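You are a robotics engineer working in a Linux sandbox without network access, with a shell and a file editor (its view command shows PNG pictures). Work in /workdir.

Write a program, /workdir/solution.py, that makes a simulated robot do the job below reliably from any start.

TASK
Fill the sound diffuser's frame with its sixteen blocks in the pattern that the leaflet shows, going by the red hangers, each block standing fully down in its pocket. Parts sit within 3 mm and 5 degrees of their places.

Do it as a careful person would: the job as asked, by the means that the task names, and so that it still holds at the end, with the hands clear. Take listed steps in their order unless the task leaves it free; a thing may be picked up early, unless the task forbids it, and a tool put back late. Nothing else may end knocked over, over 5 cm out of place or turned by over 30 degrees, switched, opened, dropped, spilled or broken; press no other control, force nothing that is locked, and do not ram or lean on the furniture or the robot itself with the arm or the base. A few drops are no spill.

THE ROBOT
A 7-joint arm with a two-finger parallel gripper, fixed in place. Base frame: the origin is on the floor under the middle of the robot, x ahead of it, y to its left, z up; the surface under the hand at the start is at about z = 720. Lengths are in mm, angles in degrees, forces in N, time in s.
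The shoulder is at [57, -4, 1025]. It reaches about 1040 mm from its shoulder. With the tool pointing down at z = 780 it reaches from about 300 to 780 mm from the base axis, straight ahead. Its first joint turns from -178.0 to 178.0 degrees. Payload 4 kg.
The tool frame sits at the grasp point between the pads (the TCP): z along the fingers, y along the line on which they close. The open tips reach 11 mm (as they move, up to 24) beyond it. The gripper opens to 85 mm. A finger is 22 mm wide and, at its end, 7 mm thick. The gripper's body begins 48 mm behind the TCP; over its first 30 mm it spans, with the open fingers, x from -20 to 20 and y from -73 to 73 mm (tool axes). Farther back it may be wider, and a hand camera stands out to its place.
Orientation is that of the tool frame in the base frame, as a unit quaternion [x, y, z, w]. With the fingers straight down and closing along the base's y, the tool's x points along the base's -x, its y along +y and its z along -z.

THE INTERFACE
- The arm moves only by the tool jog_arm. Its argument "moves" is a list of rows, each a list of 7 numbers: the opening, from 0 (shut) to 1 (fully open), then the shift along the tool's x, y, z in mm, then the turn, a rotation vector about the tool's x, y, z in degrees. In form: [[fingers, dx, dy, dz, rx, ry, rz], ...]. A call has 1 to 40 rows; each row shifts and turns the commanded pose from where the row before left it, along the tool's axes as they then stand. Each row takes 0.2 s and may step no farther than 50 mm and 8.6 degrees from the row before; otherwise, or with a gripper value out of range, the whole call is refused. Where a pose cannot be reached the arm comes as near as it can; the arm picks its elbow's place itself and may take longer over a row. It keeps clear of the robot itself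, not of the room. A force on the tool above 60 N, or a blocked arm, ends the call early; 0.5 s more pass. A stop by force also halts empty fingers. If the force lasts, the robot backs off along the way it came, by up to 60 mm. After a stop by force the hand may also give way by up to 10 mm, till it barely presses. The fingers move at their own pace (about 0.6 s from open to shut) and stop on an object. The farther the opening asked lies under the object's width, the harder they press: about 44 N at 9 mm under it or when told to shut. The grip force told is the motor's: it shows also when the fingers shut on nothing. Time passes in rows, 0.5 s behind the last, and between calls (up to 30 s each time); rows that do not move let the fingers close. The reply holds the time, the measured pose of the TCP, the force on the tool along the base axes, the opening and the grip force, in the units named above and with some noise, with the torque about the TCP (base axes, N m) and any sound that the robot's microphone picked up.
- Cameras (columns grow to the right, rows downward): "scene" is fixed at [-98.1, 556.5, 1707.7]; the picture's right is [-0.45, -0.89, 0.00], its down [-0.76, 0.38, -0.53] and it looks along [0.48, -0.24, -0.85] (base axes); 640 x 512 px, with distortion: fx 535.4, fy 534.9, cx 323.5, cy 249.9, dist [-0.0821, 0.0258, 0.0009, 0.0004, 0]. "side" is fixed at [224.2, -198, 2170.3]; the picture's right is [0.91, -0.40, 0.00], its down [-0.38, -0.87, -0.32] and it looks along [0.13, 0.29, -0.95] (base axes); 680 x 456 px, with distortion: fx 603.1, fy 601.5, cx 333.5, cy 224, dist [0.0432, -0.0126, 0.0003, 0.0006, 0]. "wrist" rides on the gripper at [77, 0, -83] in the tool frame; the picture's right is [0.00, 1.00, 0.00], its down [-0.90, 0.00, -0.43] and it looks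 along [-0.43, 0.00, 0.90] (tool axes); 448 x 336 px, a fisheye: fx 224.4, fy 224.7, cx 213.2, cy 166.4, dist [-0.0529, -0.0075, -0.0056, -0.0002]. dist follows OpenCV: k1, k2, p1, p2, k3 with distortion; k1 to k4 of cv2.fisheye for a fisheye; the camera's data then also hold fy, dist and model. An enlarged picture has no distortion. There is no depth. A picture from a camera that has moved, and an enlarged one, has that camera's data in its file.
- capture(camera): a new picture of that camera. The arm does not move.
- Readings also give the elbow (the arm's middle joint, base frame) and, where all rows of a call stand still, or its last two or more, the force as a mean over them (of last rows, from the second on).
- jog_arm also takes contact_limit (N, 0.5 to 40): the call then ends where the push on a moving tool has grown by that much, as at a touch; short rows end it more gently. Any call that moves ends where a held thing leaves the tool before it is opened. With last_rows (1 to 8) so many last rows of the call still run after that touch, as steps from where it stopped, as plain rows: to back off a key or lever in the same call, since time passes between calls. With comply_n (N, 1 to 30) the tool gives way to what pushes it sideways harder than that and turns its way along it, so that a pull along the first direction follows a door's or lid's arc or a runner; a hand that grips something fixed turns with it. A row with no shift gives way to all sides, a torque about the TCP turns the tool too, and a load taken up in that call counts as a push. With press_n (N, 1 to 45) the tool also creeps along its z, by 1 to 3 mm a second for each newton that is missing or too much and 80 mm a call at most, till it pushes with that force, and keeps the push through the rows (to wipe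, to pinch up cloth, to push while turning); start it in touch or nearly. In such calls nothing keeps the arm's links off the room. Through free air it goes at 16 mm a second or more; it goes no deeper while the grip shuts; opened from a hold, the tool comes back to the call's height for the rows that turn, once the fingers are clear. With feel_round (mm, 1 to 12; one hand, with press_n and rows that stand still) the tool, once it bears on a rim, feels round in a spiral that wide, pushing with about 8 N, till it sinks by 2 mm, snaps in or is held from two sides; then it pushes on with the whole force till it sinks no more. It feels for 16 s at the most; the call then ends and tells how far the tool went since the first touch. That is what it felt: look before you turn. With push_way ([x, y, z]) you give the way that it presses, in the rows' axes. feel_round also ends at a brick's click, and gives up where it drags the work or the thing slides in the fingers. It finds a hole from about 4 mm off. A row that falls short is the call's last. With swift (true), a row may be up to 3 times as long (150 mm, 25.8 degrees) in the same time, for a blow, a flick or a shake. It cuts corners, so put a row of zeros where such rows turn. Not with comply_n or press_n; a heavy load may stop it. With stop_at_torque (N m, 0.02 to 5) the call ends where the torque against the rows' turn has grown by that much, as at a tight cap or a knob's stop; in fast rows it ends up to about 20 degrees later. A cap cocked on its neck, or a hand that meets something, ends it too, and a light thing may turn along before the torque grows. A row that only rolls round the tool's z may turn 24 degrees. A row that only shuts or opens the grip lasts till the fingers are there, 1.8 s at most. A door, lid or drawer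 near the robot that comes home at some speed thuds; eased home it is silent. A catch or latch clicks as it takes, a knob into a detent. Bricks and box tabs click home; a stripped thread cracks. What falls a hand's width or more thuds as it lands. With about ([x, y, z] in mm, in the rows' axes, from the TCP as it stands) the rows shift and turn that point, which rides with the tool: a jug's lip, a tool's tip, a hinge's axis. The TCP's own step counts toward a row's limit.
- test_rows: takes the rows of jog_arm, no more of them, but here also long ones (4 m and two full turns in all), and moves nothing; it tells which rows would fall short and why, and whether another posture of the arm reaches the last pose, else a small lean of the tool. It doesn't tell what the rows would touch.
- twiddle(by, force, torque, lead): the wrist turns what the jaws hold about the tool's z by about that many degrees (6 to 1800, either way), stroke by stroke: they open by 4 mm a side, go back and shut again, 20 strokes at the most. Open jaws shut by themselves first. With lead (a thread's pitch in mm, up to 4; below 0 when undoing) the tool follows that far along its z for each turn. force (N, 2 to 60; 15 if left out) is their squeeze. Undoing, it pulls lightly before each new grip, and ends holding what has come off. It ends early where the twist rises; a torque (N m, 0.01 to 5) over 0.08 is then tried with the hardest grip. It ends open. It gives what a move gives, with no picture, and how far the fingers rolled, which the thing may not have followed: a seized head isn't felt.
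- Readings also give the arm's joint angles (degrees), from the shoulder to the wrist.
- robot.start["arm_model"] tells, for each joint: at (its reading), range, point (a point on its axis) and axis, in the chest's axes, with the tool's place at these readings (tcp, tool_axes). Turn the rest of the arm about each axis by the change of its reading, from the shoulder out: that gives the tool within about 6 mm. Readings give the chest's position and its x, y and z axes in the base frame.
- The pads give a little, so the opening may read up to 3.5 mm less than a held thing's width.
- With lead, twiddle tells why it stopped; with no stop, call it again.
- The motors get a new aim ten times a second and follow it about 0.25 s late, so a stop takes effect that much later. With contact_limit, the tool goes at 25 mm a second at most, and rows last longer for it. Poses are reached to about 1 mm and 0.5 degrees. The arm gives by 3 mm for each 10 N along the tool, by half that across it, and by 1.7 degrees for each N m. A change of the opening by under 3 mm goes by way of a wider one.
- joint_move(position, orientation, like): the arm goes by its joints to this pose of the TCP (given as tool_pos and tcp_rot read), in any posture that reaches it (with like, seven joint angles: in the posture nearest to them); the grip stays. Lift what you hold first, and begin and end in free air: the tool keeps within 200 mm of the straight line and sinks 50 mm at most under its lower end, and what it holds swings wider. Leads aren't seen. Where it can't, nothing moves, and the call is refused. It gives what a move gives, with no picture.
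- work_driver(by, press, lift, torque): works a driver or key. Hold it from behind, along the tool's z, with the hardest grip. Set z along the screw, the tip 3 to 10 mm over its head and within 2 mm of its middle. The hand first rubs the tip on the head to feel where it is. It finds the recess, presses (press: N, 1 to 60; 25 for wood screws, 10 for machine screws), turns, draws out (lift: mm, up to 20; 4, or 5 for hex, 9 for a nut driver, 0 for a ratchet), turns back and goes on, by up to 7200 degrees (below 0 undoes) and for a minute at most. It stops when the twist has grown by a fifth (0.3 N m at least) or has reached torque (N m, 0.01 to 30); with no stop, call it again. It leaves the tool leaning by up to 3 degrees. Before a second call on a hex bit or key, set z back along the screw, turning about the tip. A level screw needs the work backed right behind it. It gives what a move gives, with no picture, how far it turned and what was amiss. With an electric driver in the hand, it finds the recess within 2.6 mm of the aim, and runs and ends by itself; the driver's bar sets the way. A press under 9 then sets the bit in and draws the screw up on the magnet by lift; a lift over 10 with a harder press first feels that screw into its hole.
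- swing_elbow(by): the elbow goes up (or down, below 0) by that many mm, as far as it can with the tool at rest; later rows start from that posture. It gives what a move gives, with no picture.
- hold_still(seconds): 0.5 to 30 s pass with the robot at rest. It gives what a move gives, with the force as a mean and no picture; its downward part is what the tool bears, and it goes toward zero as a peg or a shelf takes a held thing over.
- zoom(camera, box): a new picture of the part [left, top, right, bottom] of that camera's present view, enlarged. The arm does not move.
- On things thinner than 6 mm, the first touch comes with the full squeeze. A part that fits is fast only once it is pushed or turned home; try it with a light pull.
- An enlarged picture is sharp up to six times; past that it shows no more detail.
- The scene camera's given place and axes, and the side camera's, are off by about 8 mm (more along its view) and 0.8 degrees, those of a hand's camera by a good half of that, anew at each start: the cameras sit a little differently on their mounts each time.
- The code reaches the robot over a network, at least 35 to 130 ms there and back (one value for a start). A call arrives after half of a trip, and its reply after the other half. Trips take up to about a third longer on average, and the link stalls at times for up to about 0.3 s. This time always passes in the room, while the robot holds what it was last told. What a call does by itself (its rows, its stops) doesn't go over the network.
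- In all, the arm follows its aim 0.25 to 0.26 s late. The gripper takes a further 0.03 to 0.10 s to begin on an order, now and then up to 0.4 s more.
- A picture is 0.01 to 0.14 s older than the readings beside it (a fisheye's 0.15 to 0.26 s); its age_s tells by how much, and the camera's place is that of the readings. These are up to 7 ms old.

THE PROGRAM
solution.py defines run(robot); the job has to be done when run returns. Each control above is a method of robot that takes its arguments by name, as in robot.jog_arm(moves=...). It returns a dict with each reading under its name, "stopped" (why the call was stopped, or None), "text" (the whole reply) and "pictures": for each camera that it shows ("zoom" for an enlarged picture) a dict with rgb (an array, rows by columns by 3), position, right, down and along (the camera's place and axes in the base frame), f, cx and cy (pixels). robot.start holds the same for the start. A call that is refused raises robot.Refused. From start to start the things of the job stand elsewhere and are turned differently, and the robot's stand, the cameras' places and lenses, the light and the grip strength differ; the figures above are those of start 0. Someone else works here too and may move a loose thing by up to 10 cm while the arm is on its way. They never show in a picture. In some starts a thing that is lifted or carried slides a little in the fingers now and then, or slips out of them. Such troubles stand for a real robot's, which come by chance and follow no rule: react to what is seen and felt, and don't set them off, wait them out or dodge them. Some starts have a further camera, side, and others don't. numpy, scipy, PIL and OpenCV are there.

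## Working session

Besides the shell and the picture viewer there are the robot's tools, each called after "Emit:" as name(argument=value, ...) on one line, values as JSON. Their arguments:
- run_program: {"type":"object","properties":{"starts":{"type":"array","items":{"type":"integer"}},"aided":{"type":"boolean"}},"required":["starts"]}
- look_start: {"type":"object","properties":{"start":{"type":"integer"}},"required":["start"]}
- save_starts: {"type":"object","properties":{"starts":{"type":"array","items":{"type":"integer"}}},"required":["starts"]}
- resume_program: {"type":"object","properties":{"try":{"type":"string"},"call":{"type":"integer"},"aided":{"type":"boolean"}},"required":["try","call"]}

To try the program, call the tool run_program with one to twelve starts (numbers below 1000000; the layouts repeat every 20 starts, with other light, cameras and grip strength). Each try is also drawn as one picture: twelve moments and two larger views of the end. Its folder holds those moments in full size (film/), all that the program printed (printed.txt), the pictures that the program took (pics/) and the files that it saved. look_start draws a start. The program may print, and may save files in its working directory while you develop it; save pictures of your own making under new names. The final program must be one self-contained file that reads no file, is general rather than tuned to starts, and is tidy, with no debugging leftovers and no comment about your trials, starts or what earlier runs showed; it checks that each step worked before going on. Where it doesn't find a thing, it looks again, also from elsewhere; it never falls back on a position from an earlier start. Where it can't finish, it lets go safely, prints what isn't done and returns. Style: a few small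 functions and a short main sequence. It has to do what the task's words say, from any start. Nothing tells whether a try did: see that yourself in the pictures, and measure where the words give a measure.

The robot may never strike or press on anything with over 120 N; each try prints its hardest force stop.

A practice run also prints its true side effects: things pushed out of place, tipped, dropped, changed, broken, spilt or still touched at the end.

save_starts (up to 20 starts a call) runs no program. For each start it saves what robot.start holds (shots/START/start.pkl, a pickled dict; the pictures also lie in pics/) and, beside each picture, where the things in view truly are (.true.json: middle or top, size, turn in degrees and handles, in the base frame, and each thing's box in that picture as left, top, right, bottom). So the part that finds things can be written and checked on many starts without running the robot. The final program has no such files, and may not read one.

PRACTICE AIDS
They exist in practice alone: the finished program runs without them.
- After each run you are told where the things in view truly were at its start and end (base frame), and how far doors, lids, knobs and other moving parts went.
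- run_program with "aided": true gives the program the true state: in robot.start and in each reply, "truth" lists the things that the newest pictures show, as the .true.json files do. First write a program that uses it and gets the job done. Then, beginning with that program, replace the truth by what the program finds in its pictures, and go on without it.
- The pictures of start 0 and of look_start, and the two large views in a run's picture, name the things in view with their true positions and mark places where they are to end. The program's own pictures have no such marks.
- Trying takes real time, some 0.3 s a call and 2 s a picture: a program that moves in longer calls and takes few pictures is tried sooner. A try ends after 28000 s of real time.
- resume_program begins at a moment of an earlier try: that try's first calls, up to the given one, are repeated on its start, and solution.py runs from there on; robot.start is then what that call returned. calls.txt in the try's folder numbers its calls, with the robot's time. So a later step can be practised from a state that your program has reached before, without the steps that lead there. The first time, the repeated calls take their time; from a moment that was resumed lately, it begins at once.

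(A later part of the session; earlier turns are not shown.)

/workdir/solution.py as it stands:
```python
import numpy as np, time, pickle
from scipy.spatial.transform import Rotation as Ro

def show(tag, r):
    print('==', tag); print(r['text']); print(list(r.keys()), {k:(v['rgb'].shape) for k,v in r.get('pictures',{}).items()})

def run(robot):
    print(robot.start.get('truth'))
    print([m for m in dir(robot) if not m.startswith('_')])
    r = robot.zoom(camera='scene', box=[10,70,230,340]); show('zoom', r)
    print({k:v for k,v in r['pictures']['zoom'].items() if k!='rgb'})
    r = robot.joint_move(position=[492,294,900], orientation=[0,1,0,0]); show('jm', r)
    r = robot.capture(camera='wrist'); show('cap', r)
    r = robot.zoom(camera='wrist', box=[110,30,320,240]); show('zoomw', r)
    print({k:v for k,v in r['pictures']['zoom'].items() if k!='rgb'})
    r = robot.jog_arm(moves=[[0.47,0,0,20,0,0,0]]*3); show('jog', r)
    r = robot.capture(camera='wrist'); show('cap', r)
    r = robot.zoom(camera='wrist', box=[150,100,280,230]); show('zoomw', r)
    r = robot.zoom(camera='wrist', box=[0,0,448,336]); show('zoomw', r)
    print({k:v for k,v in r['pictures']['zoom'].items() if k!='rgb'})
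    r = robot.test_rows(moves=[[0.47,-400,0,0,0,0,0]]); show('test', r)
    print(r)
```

Emit:
run_program(starts=[0], aided=true)

```text
start 0: the program ran to its end; ended at 4 s after 9 calls; force stops 0; side effects: none; picture: runs/002_start0/film.png
truly, at the start (base frame, mm): diffuser frame middle [492.0, 294.0, 736.0], turned -165.0 degrees; low diffuser block middle [600.0, -63.0, 735.0], turned -24.0 degrees; medium diffuser block middle [699.0, 112.0, 769.0], turned 48.0 degrees; short diffuser block middle [671.0, -93.0, 747.0], turned 126.0 degrees; tall diffuser block middle [832.0, 107.0, 781.0], turned 113.0 degrees; tall diffuser block middle [775.0, 138.0, 781.0], turned -43.0 degrees; short diffuser block middle [740.0, 20.0, 756.0], turned 131.0 degrees; medium diffuser block middle [721.0, 192.0, 769.0], turned -44.0 degrees; low diffuser block middle [583.0, 54.0, 741.0], turned -34.0 degrees; short diffuser block middle [194.0, 505.0, 756.0], turned -47.0 degrees; tall diffuser block middle [432.0, 529.0, 772.0], turned 123.0 degrees; low diffuser block middle [289.0, 373.0, 735.0], turned -24.0 degrees; medium diffuser block middle [340.0, 448.0, 760.0], turned 108.0 degrees; medium diffuser block middle [424.0, 613.0, 740.0], turned -84.0 degrees; low diffuser block middle [156.0, 550.0, 744.0], turned 29.0 degrees; tall diffuser block middle [341.0, 732.0, 740.0], turned -32.0 degrees
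truly, at the end (base frame, mm): diffuser frame middle [492.0, 294.0, 736.0], turned -165.0 degrees; low diffuser block middle [600.0, -63.0, 735.0], turned -24.0 degrees; medium diffuser block middle [699.0, 112.0, 769.0], turned 48.0 degrees; short diffuser block middle [671.0, -93.0, 747.0], turned 126.0 degrees; tall diffuser block middle [832.0, 107.0, 781.0], turned 113.0 degrees; tall diffuser block middle [775.0, 138.0, 781.0], turned -43.0 degrees; short diffuser block middle [740.0, 20.0, 756.0], turned 131.0 degrees; medium diffuser block middle [721.0, 192.0, 769.0], turned -44.0 degrees; low diffuser block middle [583.0, 54.0, 741.0], turned -34.0 degrees; short diffuser block middle [194.0, 505.0, 756.0], turned -47.0 degrees; tall diffuser block middle [432.0, 529.0, 772.0], turned 123.0 degrees; low diffuser block middle [289.0, 373.0, 735.0], turned -24.0 degrees; medium diffuser block middle [340.0, 448.0, 760.0], turned 108.0 degrees; medium diffuser block middle [424.0, 613.0, 740.0], turned -84.0 degrees; low diffuser block middle [156.0, 550.0, 744.0], turned 29.0 degrees; tall diffuser block middle [341.0, 732.0, 740.0], turned -32.0 degrees
by 166.0 mm and 0.0 degrees; no clear posture reaches the last pose from here)', 'truth': [{'name': 'diffuser frame', 'centre': [492.0, 294.0, 736.0], 'size': [196.0, 218.0, 32.0], 'yaw': -165.0, 'tilt': 0, 'foot_top_z': [720.0, 752.0]}, {'name': 'low diffuser block', 'centre': [600.0, -63.0, 735.0], 'size': [40.0, 40.0, 30.0], 'yaw': -24.0, 'tilt': 0, 'foot_top_z': [720.0, 750.0]}, {'name': 'medium diffuser block', 'centre': [699.0, 112.0, 769.0], 'size': [40.0, 40.0, 80.0], 'yaw': 48.0, 'tilt': 0, 'foot_top_z': [729.0, 809.0]}, {'name': 'short diffuser block', 'centre': [671.0, -93.0, 747.0], 'size': [40.0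, 40.0, 55.0], 'yaw': 126.0, 'tilt': 0, 'foot_top_z': [720.0, 775.0]}, {'name': 'tall diffuser block', 'centre': [832.0, 107.0, 781.0], 'size': [40.0, 40.0, 105.0], 'yaw': 113.0, 'tilt': 0, 'foot_top_z': [729.0, 834.0]}, {'name': 'tall diffuser block', 'centre': [775.0, 138.0, 781.0], 'size': [40.0, 40.0, 105.0], 'yaw': -43.0, 'tilt': 0, 'foot_top_z': [729.0, 834.0]}, {'name': 'short diffuser block', 'centre': [740.0, 20.0, 756.0], 'size': [40.0, 40.0, 55.0], 'yaw': 131.0, 'tilt': 0, 'foot_top_z': [729.0, 784.0]}, {'name': 'medium diffuser block', 'centre': [721.0, 192.0, 769.0], 'size': [40.0, 40.0, 80.0], 'yaw': -44.0, 'tilt': 0, 'foot_top_z': [729.0, 809.0]}, {'name': 'low diffuser block', 'centre': [583.0, 54.0, 741.0], 'size': [40.0, 40.0, 30.0], 'yaw': -34.0, 'tilt': 18, 'foot_top_z': [720.0, 762.0]}, {'name': 'short diffuser block', 'centre': [194.0, 505.0, 756.0], 'size': [40.0, 40.0, 55.0], 'yaw': -47.0, 'tilt': 0, 'foot_top_z': [729.0, 784.0]}, {'name': 'tall diffuser block', 'centre': [432.0, 529.0, 772.0], 'size': [40.0, 40.0, 105.0], 'yaw': 123.0, 'tilt': 0, 'foot_top_z': [720.0, 825.0]}, {'name': 'low diffuser block', 'centre': [289.0, 373.0, 735.0], 'size': [40.0, 40.0, 30.0], 'yaw': -24.0, 'tilt': 0, 'foot_top_z': [720.0, 750.0]}, {'name': 'medium diffuser block', 'centre': [340.0, 448.0, 760.0], 'size': [40.0, 40.0, 80.0], 'yaw': 108.0, 'tilt': 0, 'foot_top_z': [720.0, 800.0]}, {'name': 'medium diffuser block', 'centre': [424.0, 613.0, 740.0], 'size': [40.0, 40.0, 80.0], 'yaw': -84.0, 'tilt': 90, 'foot_top_z': [720.0, 760.0]}, {'name': 'low diffuser block', 'centre': [156.0, 550.0, 744.0], 'size': [40.0, 40.0, 30.0], 'yaw': 29.0, 'tilt': 0, 'foot_top_z': [729.0, 759.0]}, {'name': 'tall diffuser block', 'centre': [341.0, 732.0, 740.0], 'size': [40.0, 40.0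, 105.0], 'yaw': -32.0, 'tilt': 90, 'foot_top_z': [720.0, 760.0]}], 'pictures': {}}
```

```bash
cd /workdir; ls -R runs/002_start0; cut -c1-400 runs/002_start0/printed.txt | head -120; cat runs/002_start0/calls.txt
```

```text
runs/002_start0:
calls.txt
film
film.png
pics
printed.txt
solution.py

runs/002_start0/film:
00_0s.png
01_0s.png
02_0s.png
03_0s.png
04_0s.png
05_0s.png
06_4s.png
07_4s.png
08_4s.png
09_4s.png
10_4s.png
11_4s.png

runs/002_start0/pics:
000_scene.json
000_scene.png
000_side.json
000_side.png
000_wrist.json
000_wrist.png
001_zoom.json
001_zoom.png
003_wrist.json
003_wrist.png
004_zoom.json
004_zoom.png
006_wrist.json
006_wrist.png
007_zoom.json
007_zoom.png
008_zoom.json
008_zoom.png
[{'name': 'diffuser frame', 'centre': [492.0, 294.0, 736.0], 'size': [196.0, 218.0, 32.0], 'yaw': -165.0, 'tilt': 0, 'foot_top_z': [720.0, 752.0]}, {'name': 'low diffuser block', 'centre': [600.0, -63.0, 735.0], 'size': [40.0, 40.0, 30.0], 'yaw': -24.0, 'tilt': 0, 'foot_top_z': [720.0, 750.0]}, {'name': 'medium diffuser block', 'centre': [699.0, 112.0, 769.0], 'size': [40.0, 40.0, 80.0], 'yaw': 48
['Refused', 'start']
== zoom
1.83 times; it has an f, cx and cy of its own
['stopped', 'text', '1.83 times; it has an f, cx and cy of its own', 'truth', 'pictures'] {'zoom': (512, 640, 3)}
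{'position': array([ -98.1,  556.5, 1707.7]), 'right': array([-0.448, -0.894,  0.   ]), 'down': array([-0.756 ,  0.3788, -0.5338]), 'along': array([ 0.4772, -0.2392, -0.8456]), 'f': 980.7, 'cx': 629.3, 'cy': 342.3, 'age_s': 0.058}
== jm
time: 2.8
tool_pos: [491.7, 294.6, 900.3]
tcp_rot: [-0.001, 1.0, -0.001, 0.001]
force: [0.6, -0.4, 0.0]
wrist_torque: [-0.01, 0.02, -0.02]
gripper_width: 85.0
grip_force: 0.1
joint angles: [11.1, 43.3, -42.1, 82.2, 30.4, 66.2, 122.3]
elbow: [342.1, 46.9, 1335.1]
chest position: [0.1, -0.1, 1024.8]
chest axes: [[1.0, 0.0001, 0.0], [-0.0001, 1.0, 0.0], [0.0, 0.0, 1.0]]
['stopped', 'text', 'time', 'tool_pos', 'tcp_rot', 'force', 'wrist_torque', 'gripper_width', 'grip_force', 'joint angles', 'elbow', 'chest position', 'chest axes', 'truth', 'pictures'] {}
== cap
taken
['stopped', 'text', 'taken', 'truth', 'pictures'] {'wrist': (336, 448, 3)}
== zoomw
1.60 times; it has an f, cx and cy of its own
['stopped', 'text', '1.60 times; it has an f, cx and cy of its own', 'truth', 'pictures'] {'zoom': (448, 448, 3)}
{'position': array([415.8, 293.9, 983. ]), 'right': array([-0.0015,  1.    , -0.0018]), 'down': array([0.9015, 0.0022, 0.4328]), 'along': array([ 4.328e-01, -9.000e-04, -9.015e-01]), 'f': 358.7, 'cx': 218.8, 'cy': 301.9, 'age_s': 0.206}
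== jog
time: 4.0
tool_pos: [492.4, 293.4, 839.3]
tcp_rot: [0.0, 1.0, -0.001, 0.002]
force: [-0.3, -1.0, 0.5]
wrist_torque: [0.0, 0.0, 0.01]
gripper_width: 39.6
grip_force: 0.1
joint angles: [12.0, 47.7, -39.5, 86.3, 33.8, 58.3, 119.6]
elbow: [362.4, 58.1, 1309.8]
joints allow a turn about the tool's z of: [360.0, -70.0]
chest position: [0.1, -0.1, 1024.8]
chest axes: [[1.0, 0.0, 0.0], [0.0, 1.0, 0.0], [0.0, 0.0, 1.0]]
['stopped', 'text', 'time', 'tool_pos', 'tcp_rot', 'force', 'wrist_torque', 'gripper_width', 'grip_force', 'joint angles', 'elbow', "joints allow a turn about the tool's z of", 'chest position', 'chest axes', 'truth', 'pictures'] {}
== cap
taken
['stopped', 'text', 'taken', 'truth', 'pictures'] {'wrist': (336, 448, 3)}
== zoomw
3.21 times; it has an f, cx and cy of its own
['stopped', 'text', '3.21 times; it has an f, cx and cy of its own', 'truth', 'pictures'] {'zoom': (448, 448, 3)}
== zoomw
0.47 times; it has an f, cx and cy of its own
['stopped', 'text', '0.47 times; it has an f, cx and cy of its own', 'truth', 'pictures'] {'zoom': (448, 448, 3)}
{'position': array([416.2, 293. , 922.2]), 'right': array([-5.0e-04,  1.0e+00, -1.8e-03]), 'down': array([0.9013, 0.0013, 0.4333]), 'along': array([ 0.4333, -0.0015, -0.9013]), 'f': 104.4, 'cx': 223.8, 'cy': 223.8, 'age_s': 0.201}
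== test
would fall short: row 1 (row 1: joint 4 at its end (1 is at the shoulder); short by 166.0 mm and 0.0 degrees; no clear posture reaches the last pose from here)
['stopped', 'text', 'would fall short', 'truth', 'pictures'] {}
{'stopped': None, 'text': 'would fall short: row 1 (row 1: joint 4 at its end (1 is at the shoulder); short by 166.0 mm and 0.0 degrees; no clear posture reaches the last pose from here)', 'would fall short': 'row 1 (row 1: joint 4 at its end (1 is at the shoulder); short by 166.0 mm and 0.0 degrees; no clear posture reaches the last pose from here)', 'truth': [{'name': 'diffuser frame', 'centre':
1 0.1 s zoom
2 2.8 s joint_move
3 2.8 s capture
4 2.9 s zoom
5 4.0 s jog_arm
6 4.1 s capture
7 4.1 s zoom
8 4.2 s zoom
9 4.2 s test_rows
```

```bash
cd /workdir; cat > mont.py <<'EOF'
import sys,cv2,numpy as np
def mont(ims,cols,size=None):
    ims=[cv2.imread(i) if isinstance(i,str) else i for i in ims]
    if size: ims=[cv2.resize(i,None,fx=size/max(i.shape[:2]),fy=size/max(i.shape[:2]),interpolation=cv2.INTER_AREA if size<max(i.shape[:2]) else cv2.INTER_CUBIC) for i in ims]
    H=max(i.shape[0] for i in ims);W=max(i.shape[1] for i in ims)
    rows=(len(ims)+cols-1)//cols
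    out=np.zeros((rows*H,cols*W,3),np.uint8)
    for k,i in enumerate(ims):
        r,c=divmod(k,cols); out[r*H:r*H+i.shape[0],c*W:c*W+i.shape[1]]=i
    return out
if __name__=='__main__':
    cv2.imwrite(sys.argv[1],mont(sys.argv[4:],int(sys.argv[2]),int(sys.argv[3])))
EOF
p=runs/002_start0/pics; python3 mont.py pics/m.png 3 600 $p/001_zoom.png $p/003_wrist.png $p/004_zoom.png $p/006_wrist.png $p/007_zoom.png $p/008_zoom.png; cat $p/00[14678]*.json
```

```text
{"position": [-98.1, 556.5, 1707.7], "right": [-0.448, -0.894, 0.0], "down": [-0.756, 0.3788, -0.5338], "along": [0.4772, -0.2392, -0.8456], "f": 980.7, "cx": 629.3, "cy": 342.3, "age_s": 0.058}{"position": [415.8, 293.9, 983.0], "right": [-0.0015, 1.0, -0.0018], "down": [0.9015, 0.0022, 0.4328], "along": [0.4328, -0.0009, -0.9015], "f": 358.7, "cx": 218.8, "cy": 301.9, "age_s": 0.206}{"position": [416.2, 293.0, 922.1], "right": [-0.0008, 1.0, -0.0023], "down": [0.9015, 0.0017, 0.4328], "along": [0.4328, -0.0018, -0.9015], "f": 224.4, "cx": 213.2, "cy": 166.4, "fy": 224.7, "dist": [-0.0529, -0.0075, -0.0056, -0.0002], "model": "fisheye", "age_s": 0.192}{"position": [416.2, 293.0, 922.2], "right": [-0.0006, 1.0, -0.0019], "down": [0.9013, 0.0014, 0.4332], "along": [0.4332, -0.0015, -0.9013], "f": 721.1, "cx": 217.2, "cy": 228.8, "age_s": 0.175}{"position": [416.2, 293.0, 922.2], "right": [-0.0005, 1.0, -0.0018], "down": [0.9013, 0.0013, 0.4333], "along": [0.4333, -0.0015, -0.9013], "f": 104.4, "cx": 223.8, "cy": 223.8, "age_s": 0.201}
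```

View /workdir/pics/m.png

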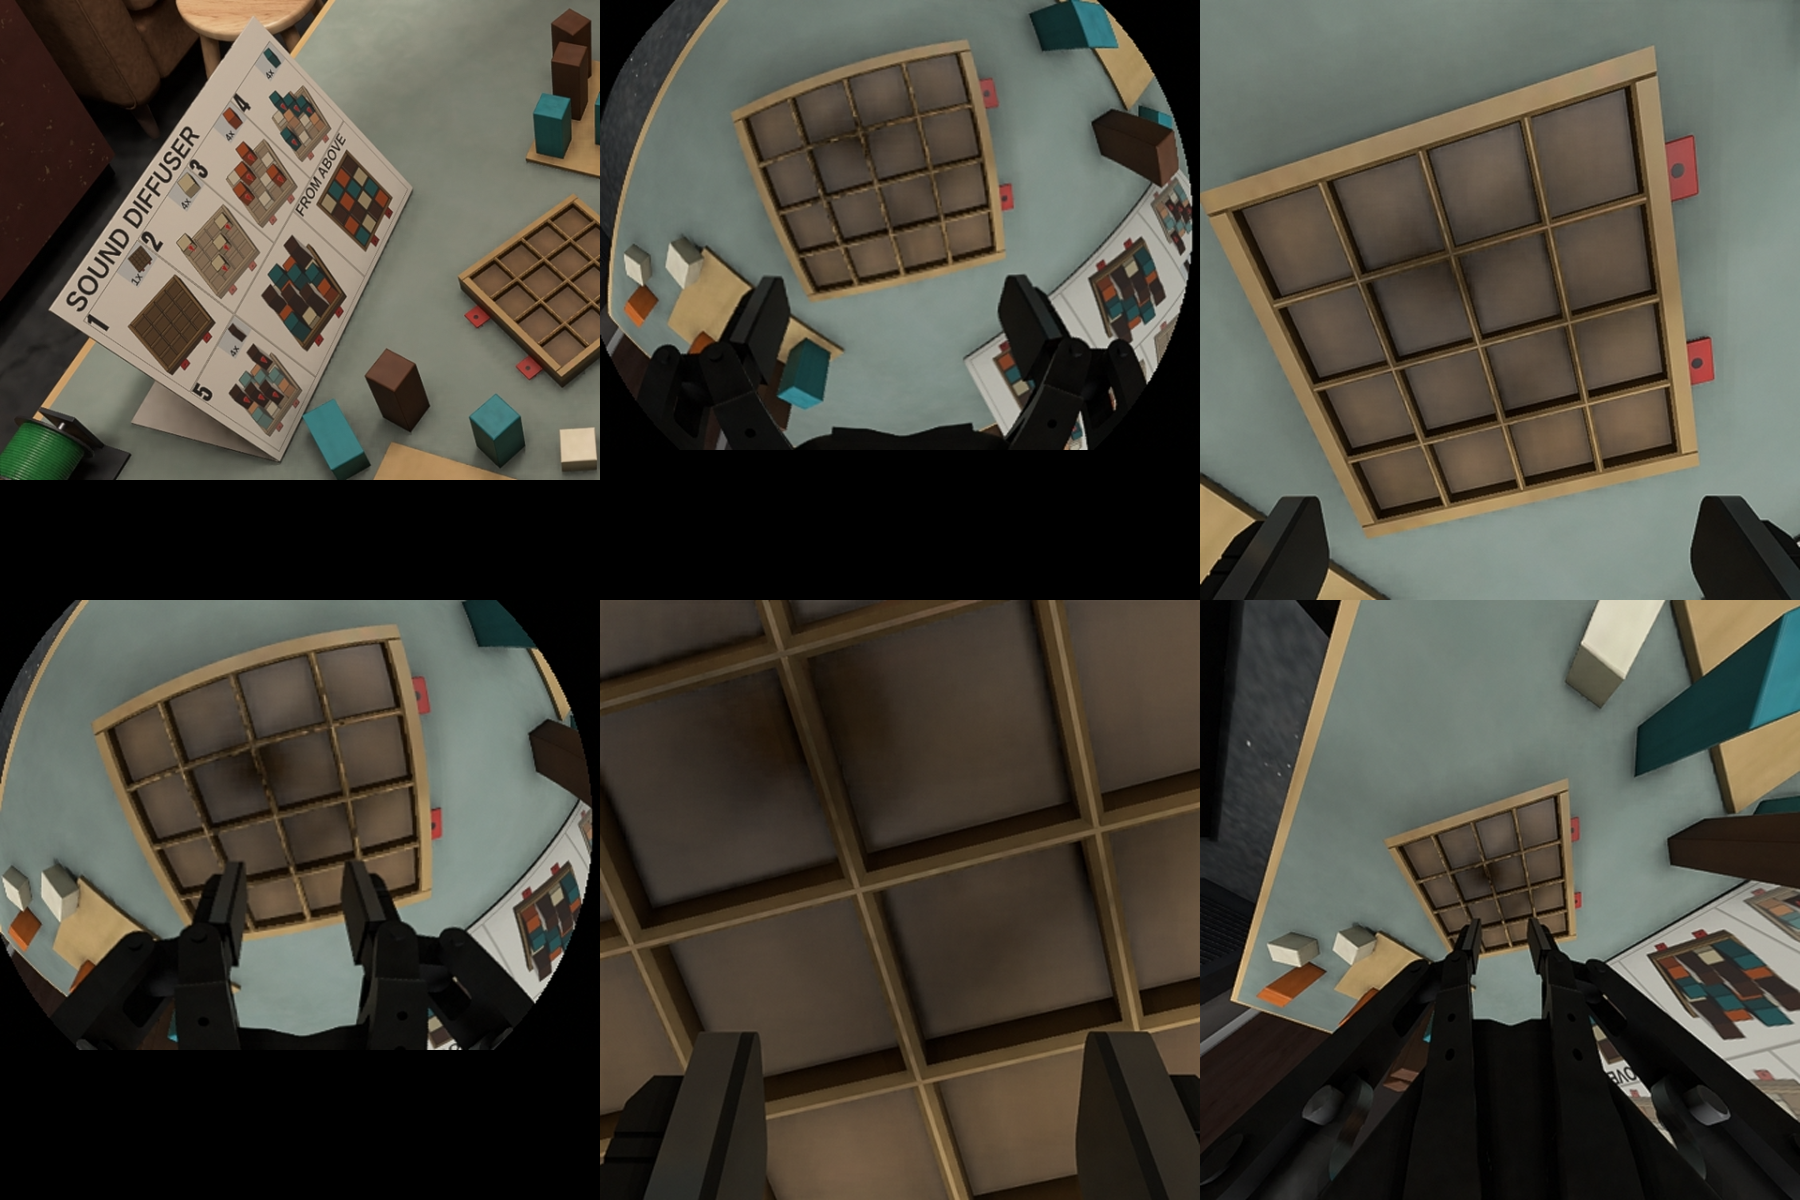

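```bash
cd /workdir; cat > base.py <<'EOF'
import numpy as np, cv2, time, pickle, json, glob
from scipy.spatial.transform import Rotation as Rot

def unit(v):
    v=np.asarray(v,float); return v/np.linalg.norm(v,axis=-1,keepdims=True)
def pose(R=np.eye(3), p=(0,0,0)):
    T=np.eye(4); T[:3,:3]=R; T[:3,3]=p; return T
def turn(axis,deg): return Rot.from_rotvec(np.radians(deg)*unit(axis)).as_matrix()
def apply(T,P): return np.asarray(P,float)@T[:3,:3].T+T[:3,3]
inv=np.linalg.inv
X,Y,Z=np.eye(3)
def down(yaw): return turn(Z,yaw)@np.diag([-1.,1,-1])
def tool_of(r): return pose(Rot.from_quat(r['tcp_rot']).as_matrix(), r['tool_pos'])
def cam_of(pic): return pose(Rot.from_matrix(np.array([pic['right'],pic['down'],pic['along']]).T).as_matrix(),pic['position'])
class View:
    def __init__(s,pic,fix=np.eye(4)):
        s.rgb=pic.get('rgb'); s.T0=cam_of(pic); s.T=s.T0@fix
        s.f=np.array([pic['f'],pic.get('fy',pic['f'])]); s.c=np.array([pic['cx'],pic['cy']])
        s.model=pic.get('model'); s.dist=np.array(pic.get('dist',[0]*5),float)
    def project(s,P):
        Q=(np.asarray(P,float)-s.T[:3,3])@s.T[:3,:3]
        k=s.dist
        if s.model=='fisheye':
            r=np.hypot(Q[...,0],Q[...,1])+1e-9; t=np.minimum(np.arctan2(r,Q[...,2]),1.35); t2=t*t
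            xy=Q[...,:2]*(t*(1+t2*(k[0]+t2*(k[1]+t2*(k[2]+t2*k[3]))))/r)[...,None]
        else:
            xy=Q[...,:2]/np.maximum(Q[...,2:],1e-3)
            if s.model:
                x,y=xy[...,0],xy[...,1]; r2=np.minimum(x*x+y*y,1.5); g=1+r2*(k[0]+r2*(k[1]+r2*k[4]))
                xy=np.stack([x*g+2*k[2]*x*y+k[3]*(r2+2*x*x), y*g+k[2]*(r2+2*y*y)+2*k[3]*x*y],-1)
        return xy*s.f+s.c
def load(path):
    pic=json.load(open(path+'.json')); pic['rgb']=cv2.imread(path+'.png')[:,:,::-1].copy(); return pic
EOF
cat base.py > solution.py; cat >> solution.py <<'EOF'
def run(robot):
    st=robot.start; T0=tool_of(st); MOUNT=inv(T0)@cam_of(st['pictures']['wrist'])
    print(MOUNT)
    log=[]
    def go(T):
        r=robot.joint_move(position=T[:3,3].tolist(),orientation=Rot.from_matrix(T[:3,:3]).as_quat().tolist())
        r=robot.hold_still(seconds=0.5)
        print('go',np.round(T[:3,3]),np.round(tool_of(r)[:3,3]-T[:3,3],1),r['joint angles']); log.append((r['joint angles'],tool_of(r))); return r
    def zoom(cam,P,r):
        v=View(st['pictures'][cam])
        if cam=='wrist': v.T=tool_of(r)@MOUNT
        uv=v.project(P); h,w=v.rgb.shape[:2]
        lo=np.clip(uv.min(0),0,[w,h]);hi=np.clip(uv.max(0),0,[w,h])
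        robot.zoom(camera=cam,box=[int(lo[0]),int(lo[1]),int(hi[0]),int(hi[1])])
    fr=[t for t in st['truth'] if 'frame' in t['name']][0]
    c=np.array(fr['centre']); az=np.degrees(np.arctan2(c[1],c[0]))
    F=pose(turn(Z,fr['yaw']),[c[0],c[1],720])
    corners=apply(F,[[x,y,32] for x in(-100,100) for y in (-112,112)])
    for yaw,tilt,d in [(0,0,260),(0,-20,240),(90,0,260),(90,-20,240),(160,-20,240),(-90,0,260),(-90,20,260),(-45,-20,320),(45,15,220)]:
        R=down(az+yaw)@turn(Y,tilt)
        C=R@MOUNT[:3,:3]; p=c-C[:,2]*d
        T=pose(C,p)@inv(MOUNT)
        try: r=go(T)
        except robot.Refused as e: print(e); continue
        zoom('wrist',corners,r)
        if yaw==0 and tilt==0:
            zoom('wrist',apply(F,[[x,y,32] for x in(-100,-30) for y in (-112,-40)]),r)
            zoom('wrist',apply(F,[[x,y,32] for x in(100,30) for y in (112,40)]),r)
    # gripper
    sc=View(st['pictures']['scene'])
    for yaw,op in [(-27,1),(-27,.47),(63,.47),(-117,.47)]:
        R=down(yaw)@turn(Y,0)
        T=pose(R,[330,330,1120])
        r=go(T)
        r=robot.jog_arm(moves=[[op,0,0,0,0,0,0]]*3)
        print(r['tool_pos'],r['tcp_rot'],r['gripper_width'])
        zoom('scene',apply(T,[[x,y,z] for x in(-90,110) for y in(-80,80) for z in (30,-200)]),r)
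    # leaflet
    T=pose(down(az+20)@turn(Y,-25),[440,380,1000]); r=go(T)
    robot.capture(camera='wrist')
    robot.zoom(camera='wrist',box=[90,60,340,280])
    pickle.dump((log,st['arm_model']),open('log.pkl','wb'))
EOF
```

```text
(no output)
```

Emit:
run_program(starts=[0], aided=true)

```text
start 0: the program ran to its end; ended at 90 s after 49 calls; force stops 0; side effects: none; picture: runs/003_start0/film.png
truly, at the start (base frame, mm): diffuser frame middle [492.0, 294.0, 736.0], turned -165.0 degrees; low diffuser block middle [600.0, -63.0, 735.0], turned -24.0 degrees; medium diffuser block middle [699.0, 112.0, 769.0], turned 48.0 degrees; short diffuser block middle [671.0, -93.0, 747.0], turned 126.0 degrees; tall diffuser block middle [832.0, 107.0, 781.0], turned 113.0 degrees; tall diffuser block middle [775.0, 138.0, 781.0], turned -43.0 degrees; short diffuser block middle [740.0, 20.0, 756.0], turned 131.0 degrees; medium diffuser block middle [721.0, 192.0, 769.0], turned -44.0 degrees; low diffuser block middle [583.0, 54.0, 741.0], turned -34.0 degrees; short diffuser block middle [194.0, 505.0, 756.0], turned -47.0 degrees; tall diffuser block middle [432.0, 529.0, 772.0], turned 123.0 degrees; low diffuser block middle [289.0, 373.0, 735.0], turned -24.0 degrees; medium diffuser block middle [340.0, 448.0, 760.0], turned 108.0 degrees; medium diffuser block middle [424.0, 613.0, 740.0], turned -84.0 degrees; low diffuser block middle [156.0, 550.0, 744.0], turned 29.0 degrees; tall diffuser block middle [341.0, 732.0, 740.0], turned -32.0 degrees
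truly, at the end (base frame, mm): diffuser frame middle [492.0, 294.0, 736.0], turned -165.0 degrees; low diffuser block middle [600.0, -63.0, 735.0], turned -24.0 degrees; medium diffuser block middle [699.0, 112.0, 769.0], turned 48.0 degrees; short diffuser block middle [671.0, -93.0, 747.0], turned 126.0 degrees; tall diffuser block middle [832.0, 107.0, 781.0], turned 113.0 degrees; tall diffuser block middle [775.0, 138.0, 781.0], turned -43.0 degrees; short diffuser block middle [740.0, 20.0, 756.0], turned 131.0 degrees; medium diffuser block middle [721.0, 192.0, 769.0], turned -44.0 degrees; low diffuser block middle [583.0, 54.0, 741.0], turned -34.0 degrees; short diffuser block middle [194.0, 505.0, 756.0], turned -47.0 degrees; tall diffuser block middle [432.0, 529.0, 772.0], turned 123.0 degrees; low diffuser block middle [289.0, 373.0, 735.0], turned -24.0 degrees; medium diffuser block middle [340.0, 448.0, 760.0], turned 108.0 degrees; medium diffuser block middle [424.0, 613.0, 740.0], turned -84.0 degrees; low diffuser block middle [156.0, 550.0, 744.0], turned 29.0 degrees; tall diffuser block middle [341.0, 732.0, 740.0], turned -32.0 degrees
[[-4.95090749e-04 -9.02592213e-01 -4.30496286e-01  7.59000000e+01]
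 [ 9.99999876e-01 -4.25646217e-04 -2.57622960e-04 -1.00000000e-01]
 [ 4.92893621e-05 -4.30496360e-01  9.02592312e-01 -8.31000000e+01]
 [ 0.00000000e+00  0.00000000e+00  0.00000000e+00  1.00000000e+00]]
go [461. 276. 888.] [-0.1  0.   0.1] [-0.1, 49.9, -63.8, 90.4, 46.8, 70.1, 138.2]
go [431. 257. 852.] [ 0.3  0.1 -0.1] [-4.7, 39.7, -59.2, 121.0, 74.3, 38.5, 106.8]
go [510. 263. 888.] [ 0.2 -0.4  0.1] [37.3, 37.1, 11.8, 84.7, -7.9, 59.1, -82.9]
go [529. 233. 852.] [ 0.2  0.  -0.2] [15.9, 43.3, 1.3, 83.3, -22.9, 61.0, -61.4]
go [562. 307. 852.] [0.5 0.1 0.2] [27.1, 65.0, -4.5, 36.2, -2.1, 97.8, -18.9]
go [474. 325. 888.] [-0.6 -0.3 -0.3] [13.0, 46.2, -46.5, 82.3, 34.7, 66.5, 56.2]
go [501. 279. 891.] [0.  0.3 0.4] [-8.2, 52.4, -57.1, 82.2, 24.4, 63.2, 75.1]
go [367. 326. 908.] [-0.  -0.2  0. ] [27.9, 32.1, -46.1, 106.5, 51.3, 59.5, 66.1]
go [495. 305. 852.] [-0.2 -0.5  0.2] [62.2, 55.6, 48.2, 70.4, -27.1, 78.6, -121.8]
go [ 330.  330. 1120.] [-0.2 -0.4  0.4] [21.7, 20.5, -43.8, 73.4, 13.9, 91.6, 89.4]
[329.8, 329.6, 1120.5] [0.236, 0.972, -0.001, -0.001] 85.0
go [ 330.  330. 1120.] [-0.2 -0.4  0.4] [21.7, 20.5, -43.8, 73.4, 13.9, 91.6, 89.4]
[329.7, 329.8, 1120.0] [0.235, 0.972, -0.001, -0.001] 40.4
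go [ 330.  330. 1120.] [-0.7 -0.4  0. ] [8.9, 44.2, -98.1, 73.4, 46.5, 107.5, 150.3]
[329.3, 329.7, 1119.9] [-0.522, 0.853, -0.001, 0.001] 40.4
go [ 330.  330. 1120.] [0.2 0.1 0.4] [40.3, 16.3, -14.8, 74.2, 4.3, 90.1, 8.4]
[330.2, 330.1, 1120.5] [0.853, 0.522, 0.0, 0.002] 40.4
go [ 440.  380. 1000.] [-0.4  0.   0.1] [-0.5, 33.6, -68.1, 97.9, 46.0, 49.3, 148.8]
```

```bash
cd /workdir; p=runs/003_start0/pics; ls $p/*.png runs/003_start0; python3 mont.py pics/m.png 4 448 $(ls $p/*zoom.png | head -11) $(ls $p/*wrist.png | tail -1);  python3 mont.py pics/m2.png 3 600 $(ls $p/*zoom.png | tail -5)
```

```text
runs/003_start0/pics/000_scene.png
runs/003_start0/pics/000_side.png
runs/003_start0/pics/000_wrist.png
runs/003_start0/pics/003_zoom.png
runs/003_start0/pics/004_zoom.png
runs/003_start0/pics/005_zoom.png
runs/003_start0/pics/009_zoom.png
runs/003_start0/pics/013_zoom.png
runs/003_start0/pics/016_zoom.png
runs/003_start0/pics/020_zoom.png
runs/003_start0/pics/024_zoom.png
runs/003_start0/pics/027_zoom.png
runs/003_start0/pics/031_zoom.png
runs/003_start0/pics/035_zoom.png
runs/003_start0/pics/040_zoom.png
runs/003_start0/pics/045_zoom.png
runs/003_start0/pics/050_zoom.png
runs/003_start0/pics/055_zoom.png
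runs/003_start0/pics/059_wrist.png
runs/003_start0/pics/060_zoom.png

runs/003_start0:
calls.txt
film
film.png
log.pkl
pics
printed.txt
solution.py
```

View /workdir/pics/m.png

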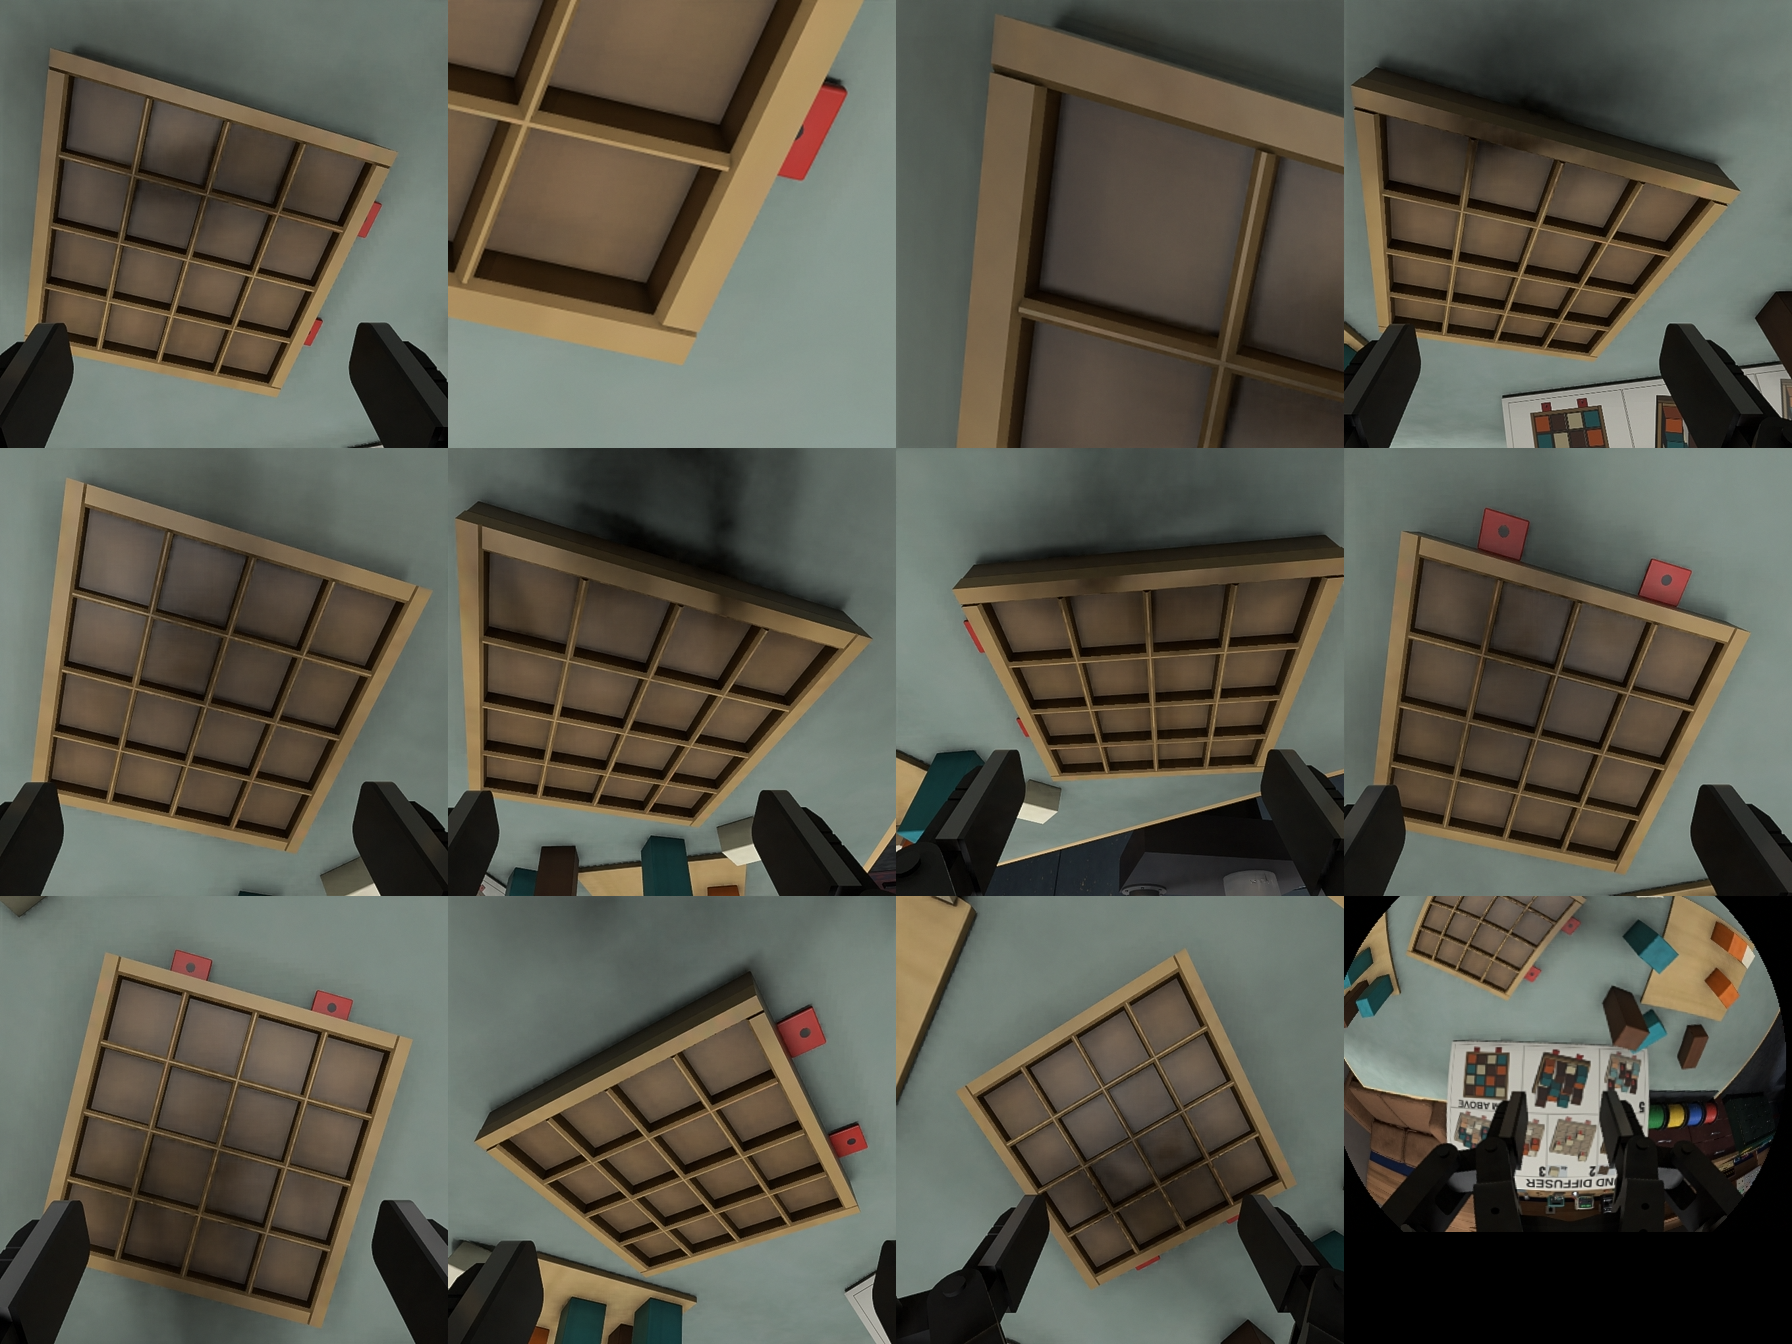

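View /workdir/pics/m2.png

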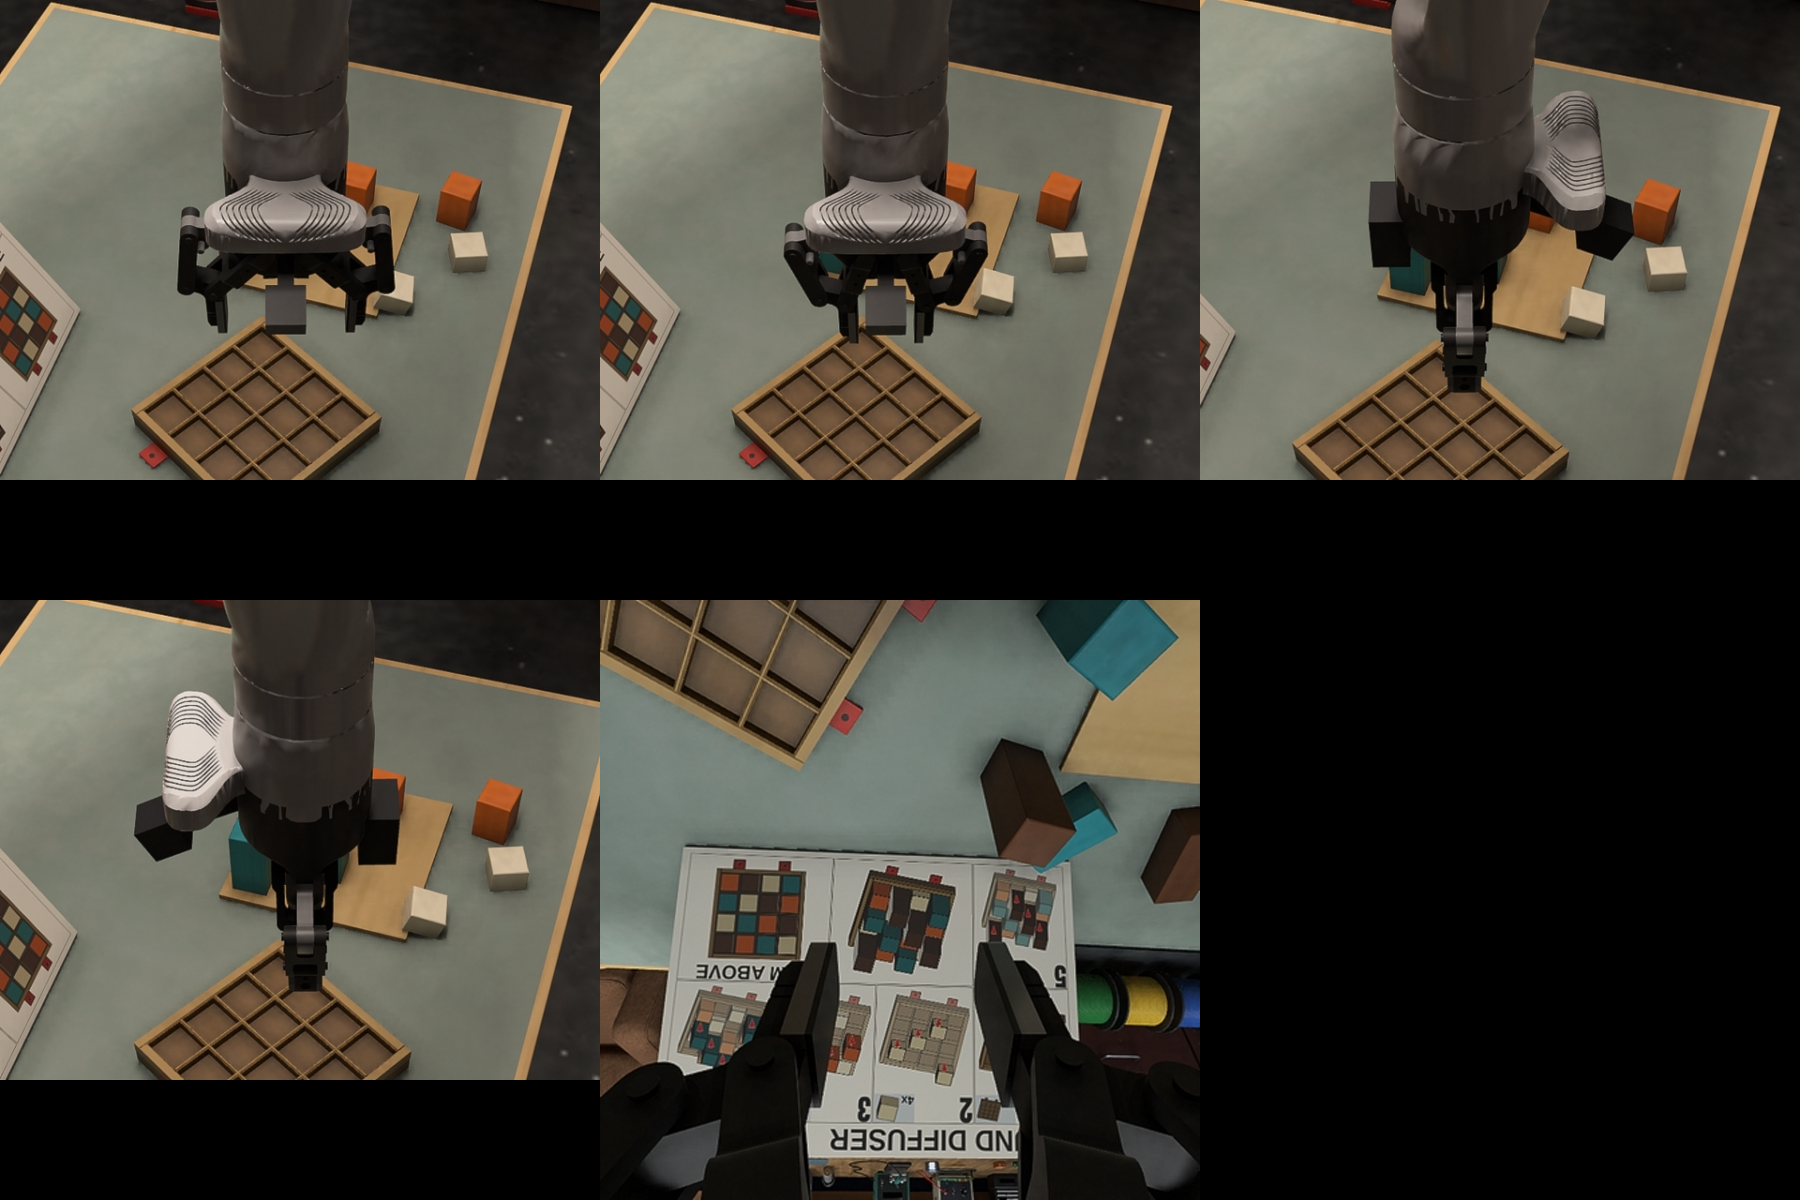

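```bash
cd /workdir; cat > meas1.py <<'EOF'
from base import *
from scipy.optimize import least_squares
from scipy.ndimage import map_coordinates
p='runs/003_start0/pics/'
names=['003','004','005','009','013','016','020','024','027','031','035']
pics=[load(p+n+'_zoom') for n in names]
def vec(x): return pose(Rot.from_rotvec(np.radians(x[3:6])).as_matrix(),x[:3])
def sample(img,uv):
    return cv2.remap(img,uv[...,0].astype(np.float32),uv[...,1].astype(np.float32),cv2.INTER_LINEAR,borderMode=cv2.BORDER_REPLICATE)
def edges(W,H):
    t=np.linspace(-88,88,30); P=[];D=[];N=[]
    for k in range(4):
        R=turn(Z,90*k)
        P.append(np.c_[t,np.full_like(t,W),np.full_like(t,H)]@R.T); D.append(np.tile(R[:,0],(30,1))); N.append(np.tile(R[:,1],(30,1)))
    return np.vstack(P),np.vstack(D),np.vstack(N)
F0=pose(turn(Z,-165),[492,294,720])@pose(p=[0,11,0])
x=np.zeros(12); x[9]=98;x[10]=25
def model(x):
    return vec(x[:6]), F0@pose(turn(Z,x[8]),[x[6],x[7],0])
for rad in [14,10,6,4,3,3]:
    fix,F=model(x); obs=[]
    P,D,N=edges(x[9],x[10])
    for pic in pics:
        v=View(pic,fix); img=cv2.GaussianBlur(v.rgb.astype(np.float32),(0,0),0.7)
        uv=v.project(apply(F,P)); d=unit(v.project(apply(F,P+D))-uv); n=d[:,::-1]*[1,-1]
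        n*=np.sign(((v.project(apply(F,P+N))-uv)*n).sum(1))[:,None]
        r=rad*v.f[0]/400
        s=np.arange(-r,r+.01,.25); prof=sample(img,uv[:,None]+s[None,:,None]*n[:,None])
        g=-(np.gradient(prof[...,0]*1.0-prof[...,2]*.6,axis=1))*4
        i=g.argmax(1); ok=(g.max(1)>5)&(i>0)&(i<len(s)-1)&(uv>3).all(1)&(uv<444).all(1)
        gi=np.clip(i,1,len(s)-2); a,b,c=[g[np.arange(len(i)),gi+j] for j in(-1,0,1)]
        off=s[gi]+.25*.5*(a-c)/np.minimum(a-2*b+c,-1e-6)
        obs.append((ok,uv+off[:,None]*n,n))
    def res(x,split=False):
        fix,F=model(x); P,_,_=edges(x[9],x[10]); out=[]
        for pic,(ok,q,n) in zip(pics,obs):
            v=View(pic,fix); v.f=v.f*(1+x[11]/1000); out.append((((v.project(apply(F,P))-q)*n).sum(1))[ok]*400/v.f[0])
        return out if split else np.concatenate(out+[x[11:]*0.1])
    x=least_squares(res,x,loss='cauchy',f_scale=rad/6).x
    print(np.round(x,2),[(len(r),round(float(np.median(abs(r))),2)) for r in res(x,True)])
pickle.dump(model(x),open('cal0.pkl','wb'))
fix,F=model(x)
from mont import mont
ims=[]
for k in [1,2,7,9]:
    v=View(pics[k],fix)
    lo={1:(-105,-105),2:(35,35),7:(-105,-125),9:(-105,-125)}[k]; sz={1:70,2:70,7:230,9:230}[k]
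    g=np.stack(np.meshgrid(np.linspace(0,sz,700)+lo[0],np.linspace(0,sz,700)+lo[1]),-1); g=np.concatenate([g,np.full((700,700,1),x[10])],-1)
    ims.append(sample(v.rgb,v.project(apply(F,g)))[:,:,::-1]); print(k,apply(inv(F),v.T[:3,3]))
cv2.imwrite('pics/m.png',mont(ims,2))
EOF
python3 meas1.py
```

```text
[-2.15  1.79  6.19  0.24 -0.31  0.53 -0.43  0.68 -0.12 97.68 31.54  8.5 ] [(111, 0.41), (21, 0.72), (23, 0.37), (91, 0.56), (97, 0.2), (98, 0.32), (106, 0.31), (105, 0.31), (109, 0.36), (120, 0.2), (84, 0.61)]
[-3.730e+00  1.130e+00  7.490e+00  1.200e-01 -2.000e-02  1.400e-01
 -5.500e-01  7.100e-01  3.400e-01  9.801e+01  3.171e+01  1.600e-01] [(112, 0.26), (21, 0.36), (23, 0.24), (108, 0.29), (117, 0.18), (118, 0.25), (115, 0.25), (113, 0.23), (109, 0.19), (120, 0.15), (114, 0.26)]
[-3.920e+00  1.110e+00  7.520e+00  1.100e-01  2.000e-02  9.000e-02
 -5.800e-01  7.100e-01  4.100e-01  9.801e+01  3.178e+01 -2.900e-01] [(111, 0.22), (21, 0.37), (22, 0.3), (108, 0.32), (117, 0.17), (117, 0.23), (113, 0.25), (113, 0.21), (111, 0.22), (119, 0.13), (109, 0.24)]
[-3.870e+00  1.230e+00  7.660e+00  1.400e-01  1.000e-02  8.000e-02
 -5.700e-01  7.100e-01  4.100e-01  9.801e+01  3.182e+01 -1.070e+00] [(112, 0.26), (21, 0.4), (22, 0.25), (107, 0.3), (117, 0.17), (116, 0.23), (106, 0.29), (113, 0.25), (109, 0.19), (119, 0.12), (106, 0.21)]
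[-3.920e+00  1.210e+00  7.420e+00  1.400e-01  2.000e-02  1.000e-01
 -5.700e-01  7.300e-01  4.000e-01  9.818e+01  3.185e+01 -1.960e+00] [(111, 0.24), (21, 0.38), (22, 0.26), (107, 0.36), (117, 0.15), (116, 0.22), (105, 0.19), (113, 0.21), (110, 0.2), (120, 0.14), (107, 0.27)]
[-4.020e+00  1.200e+00  7.730e+00  1.400e-01  5.000e-02  7.000e-02
 -5.700e-01  7.100e-01  4.300e-01  9.802e+01  3.178e+01 -1.320e+00] [(111, 0.23), (21, 0.36), (22, 0.3), (107, 0.37), (117, 0.21), (116, 0.2), (105, 0.22), (113, 0.23), (109, 0.18), (119, 0.09), (107, 0.23)]
1 [103.21761128  21.54778883 244.32357181]
2 [103.21761128  21.54778883 244.32357181]
7 [  32.52582256 -114.39589495  243.74442178]
9 [ 195.49642769 -117.48390424  235.42046485]
```

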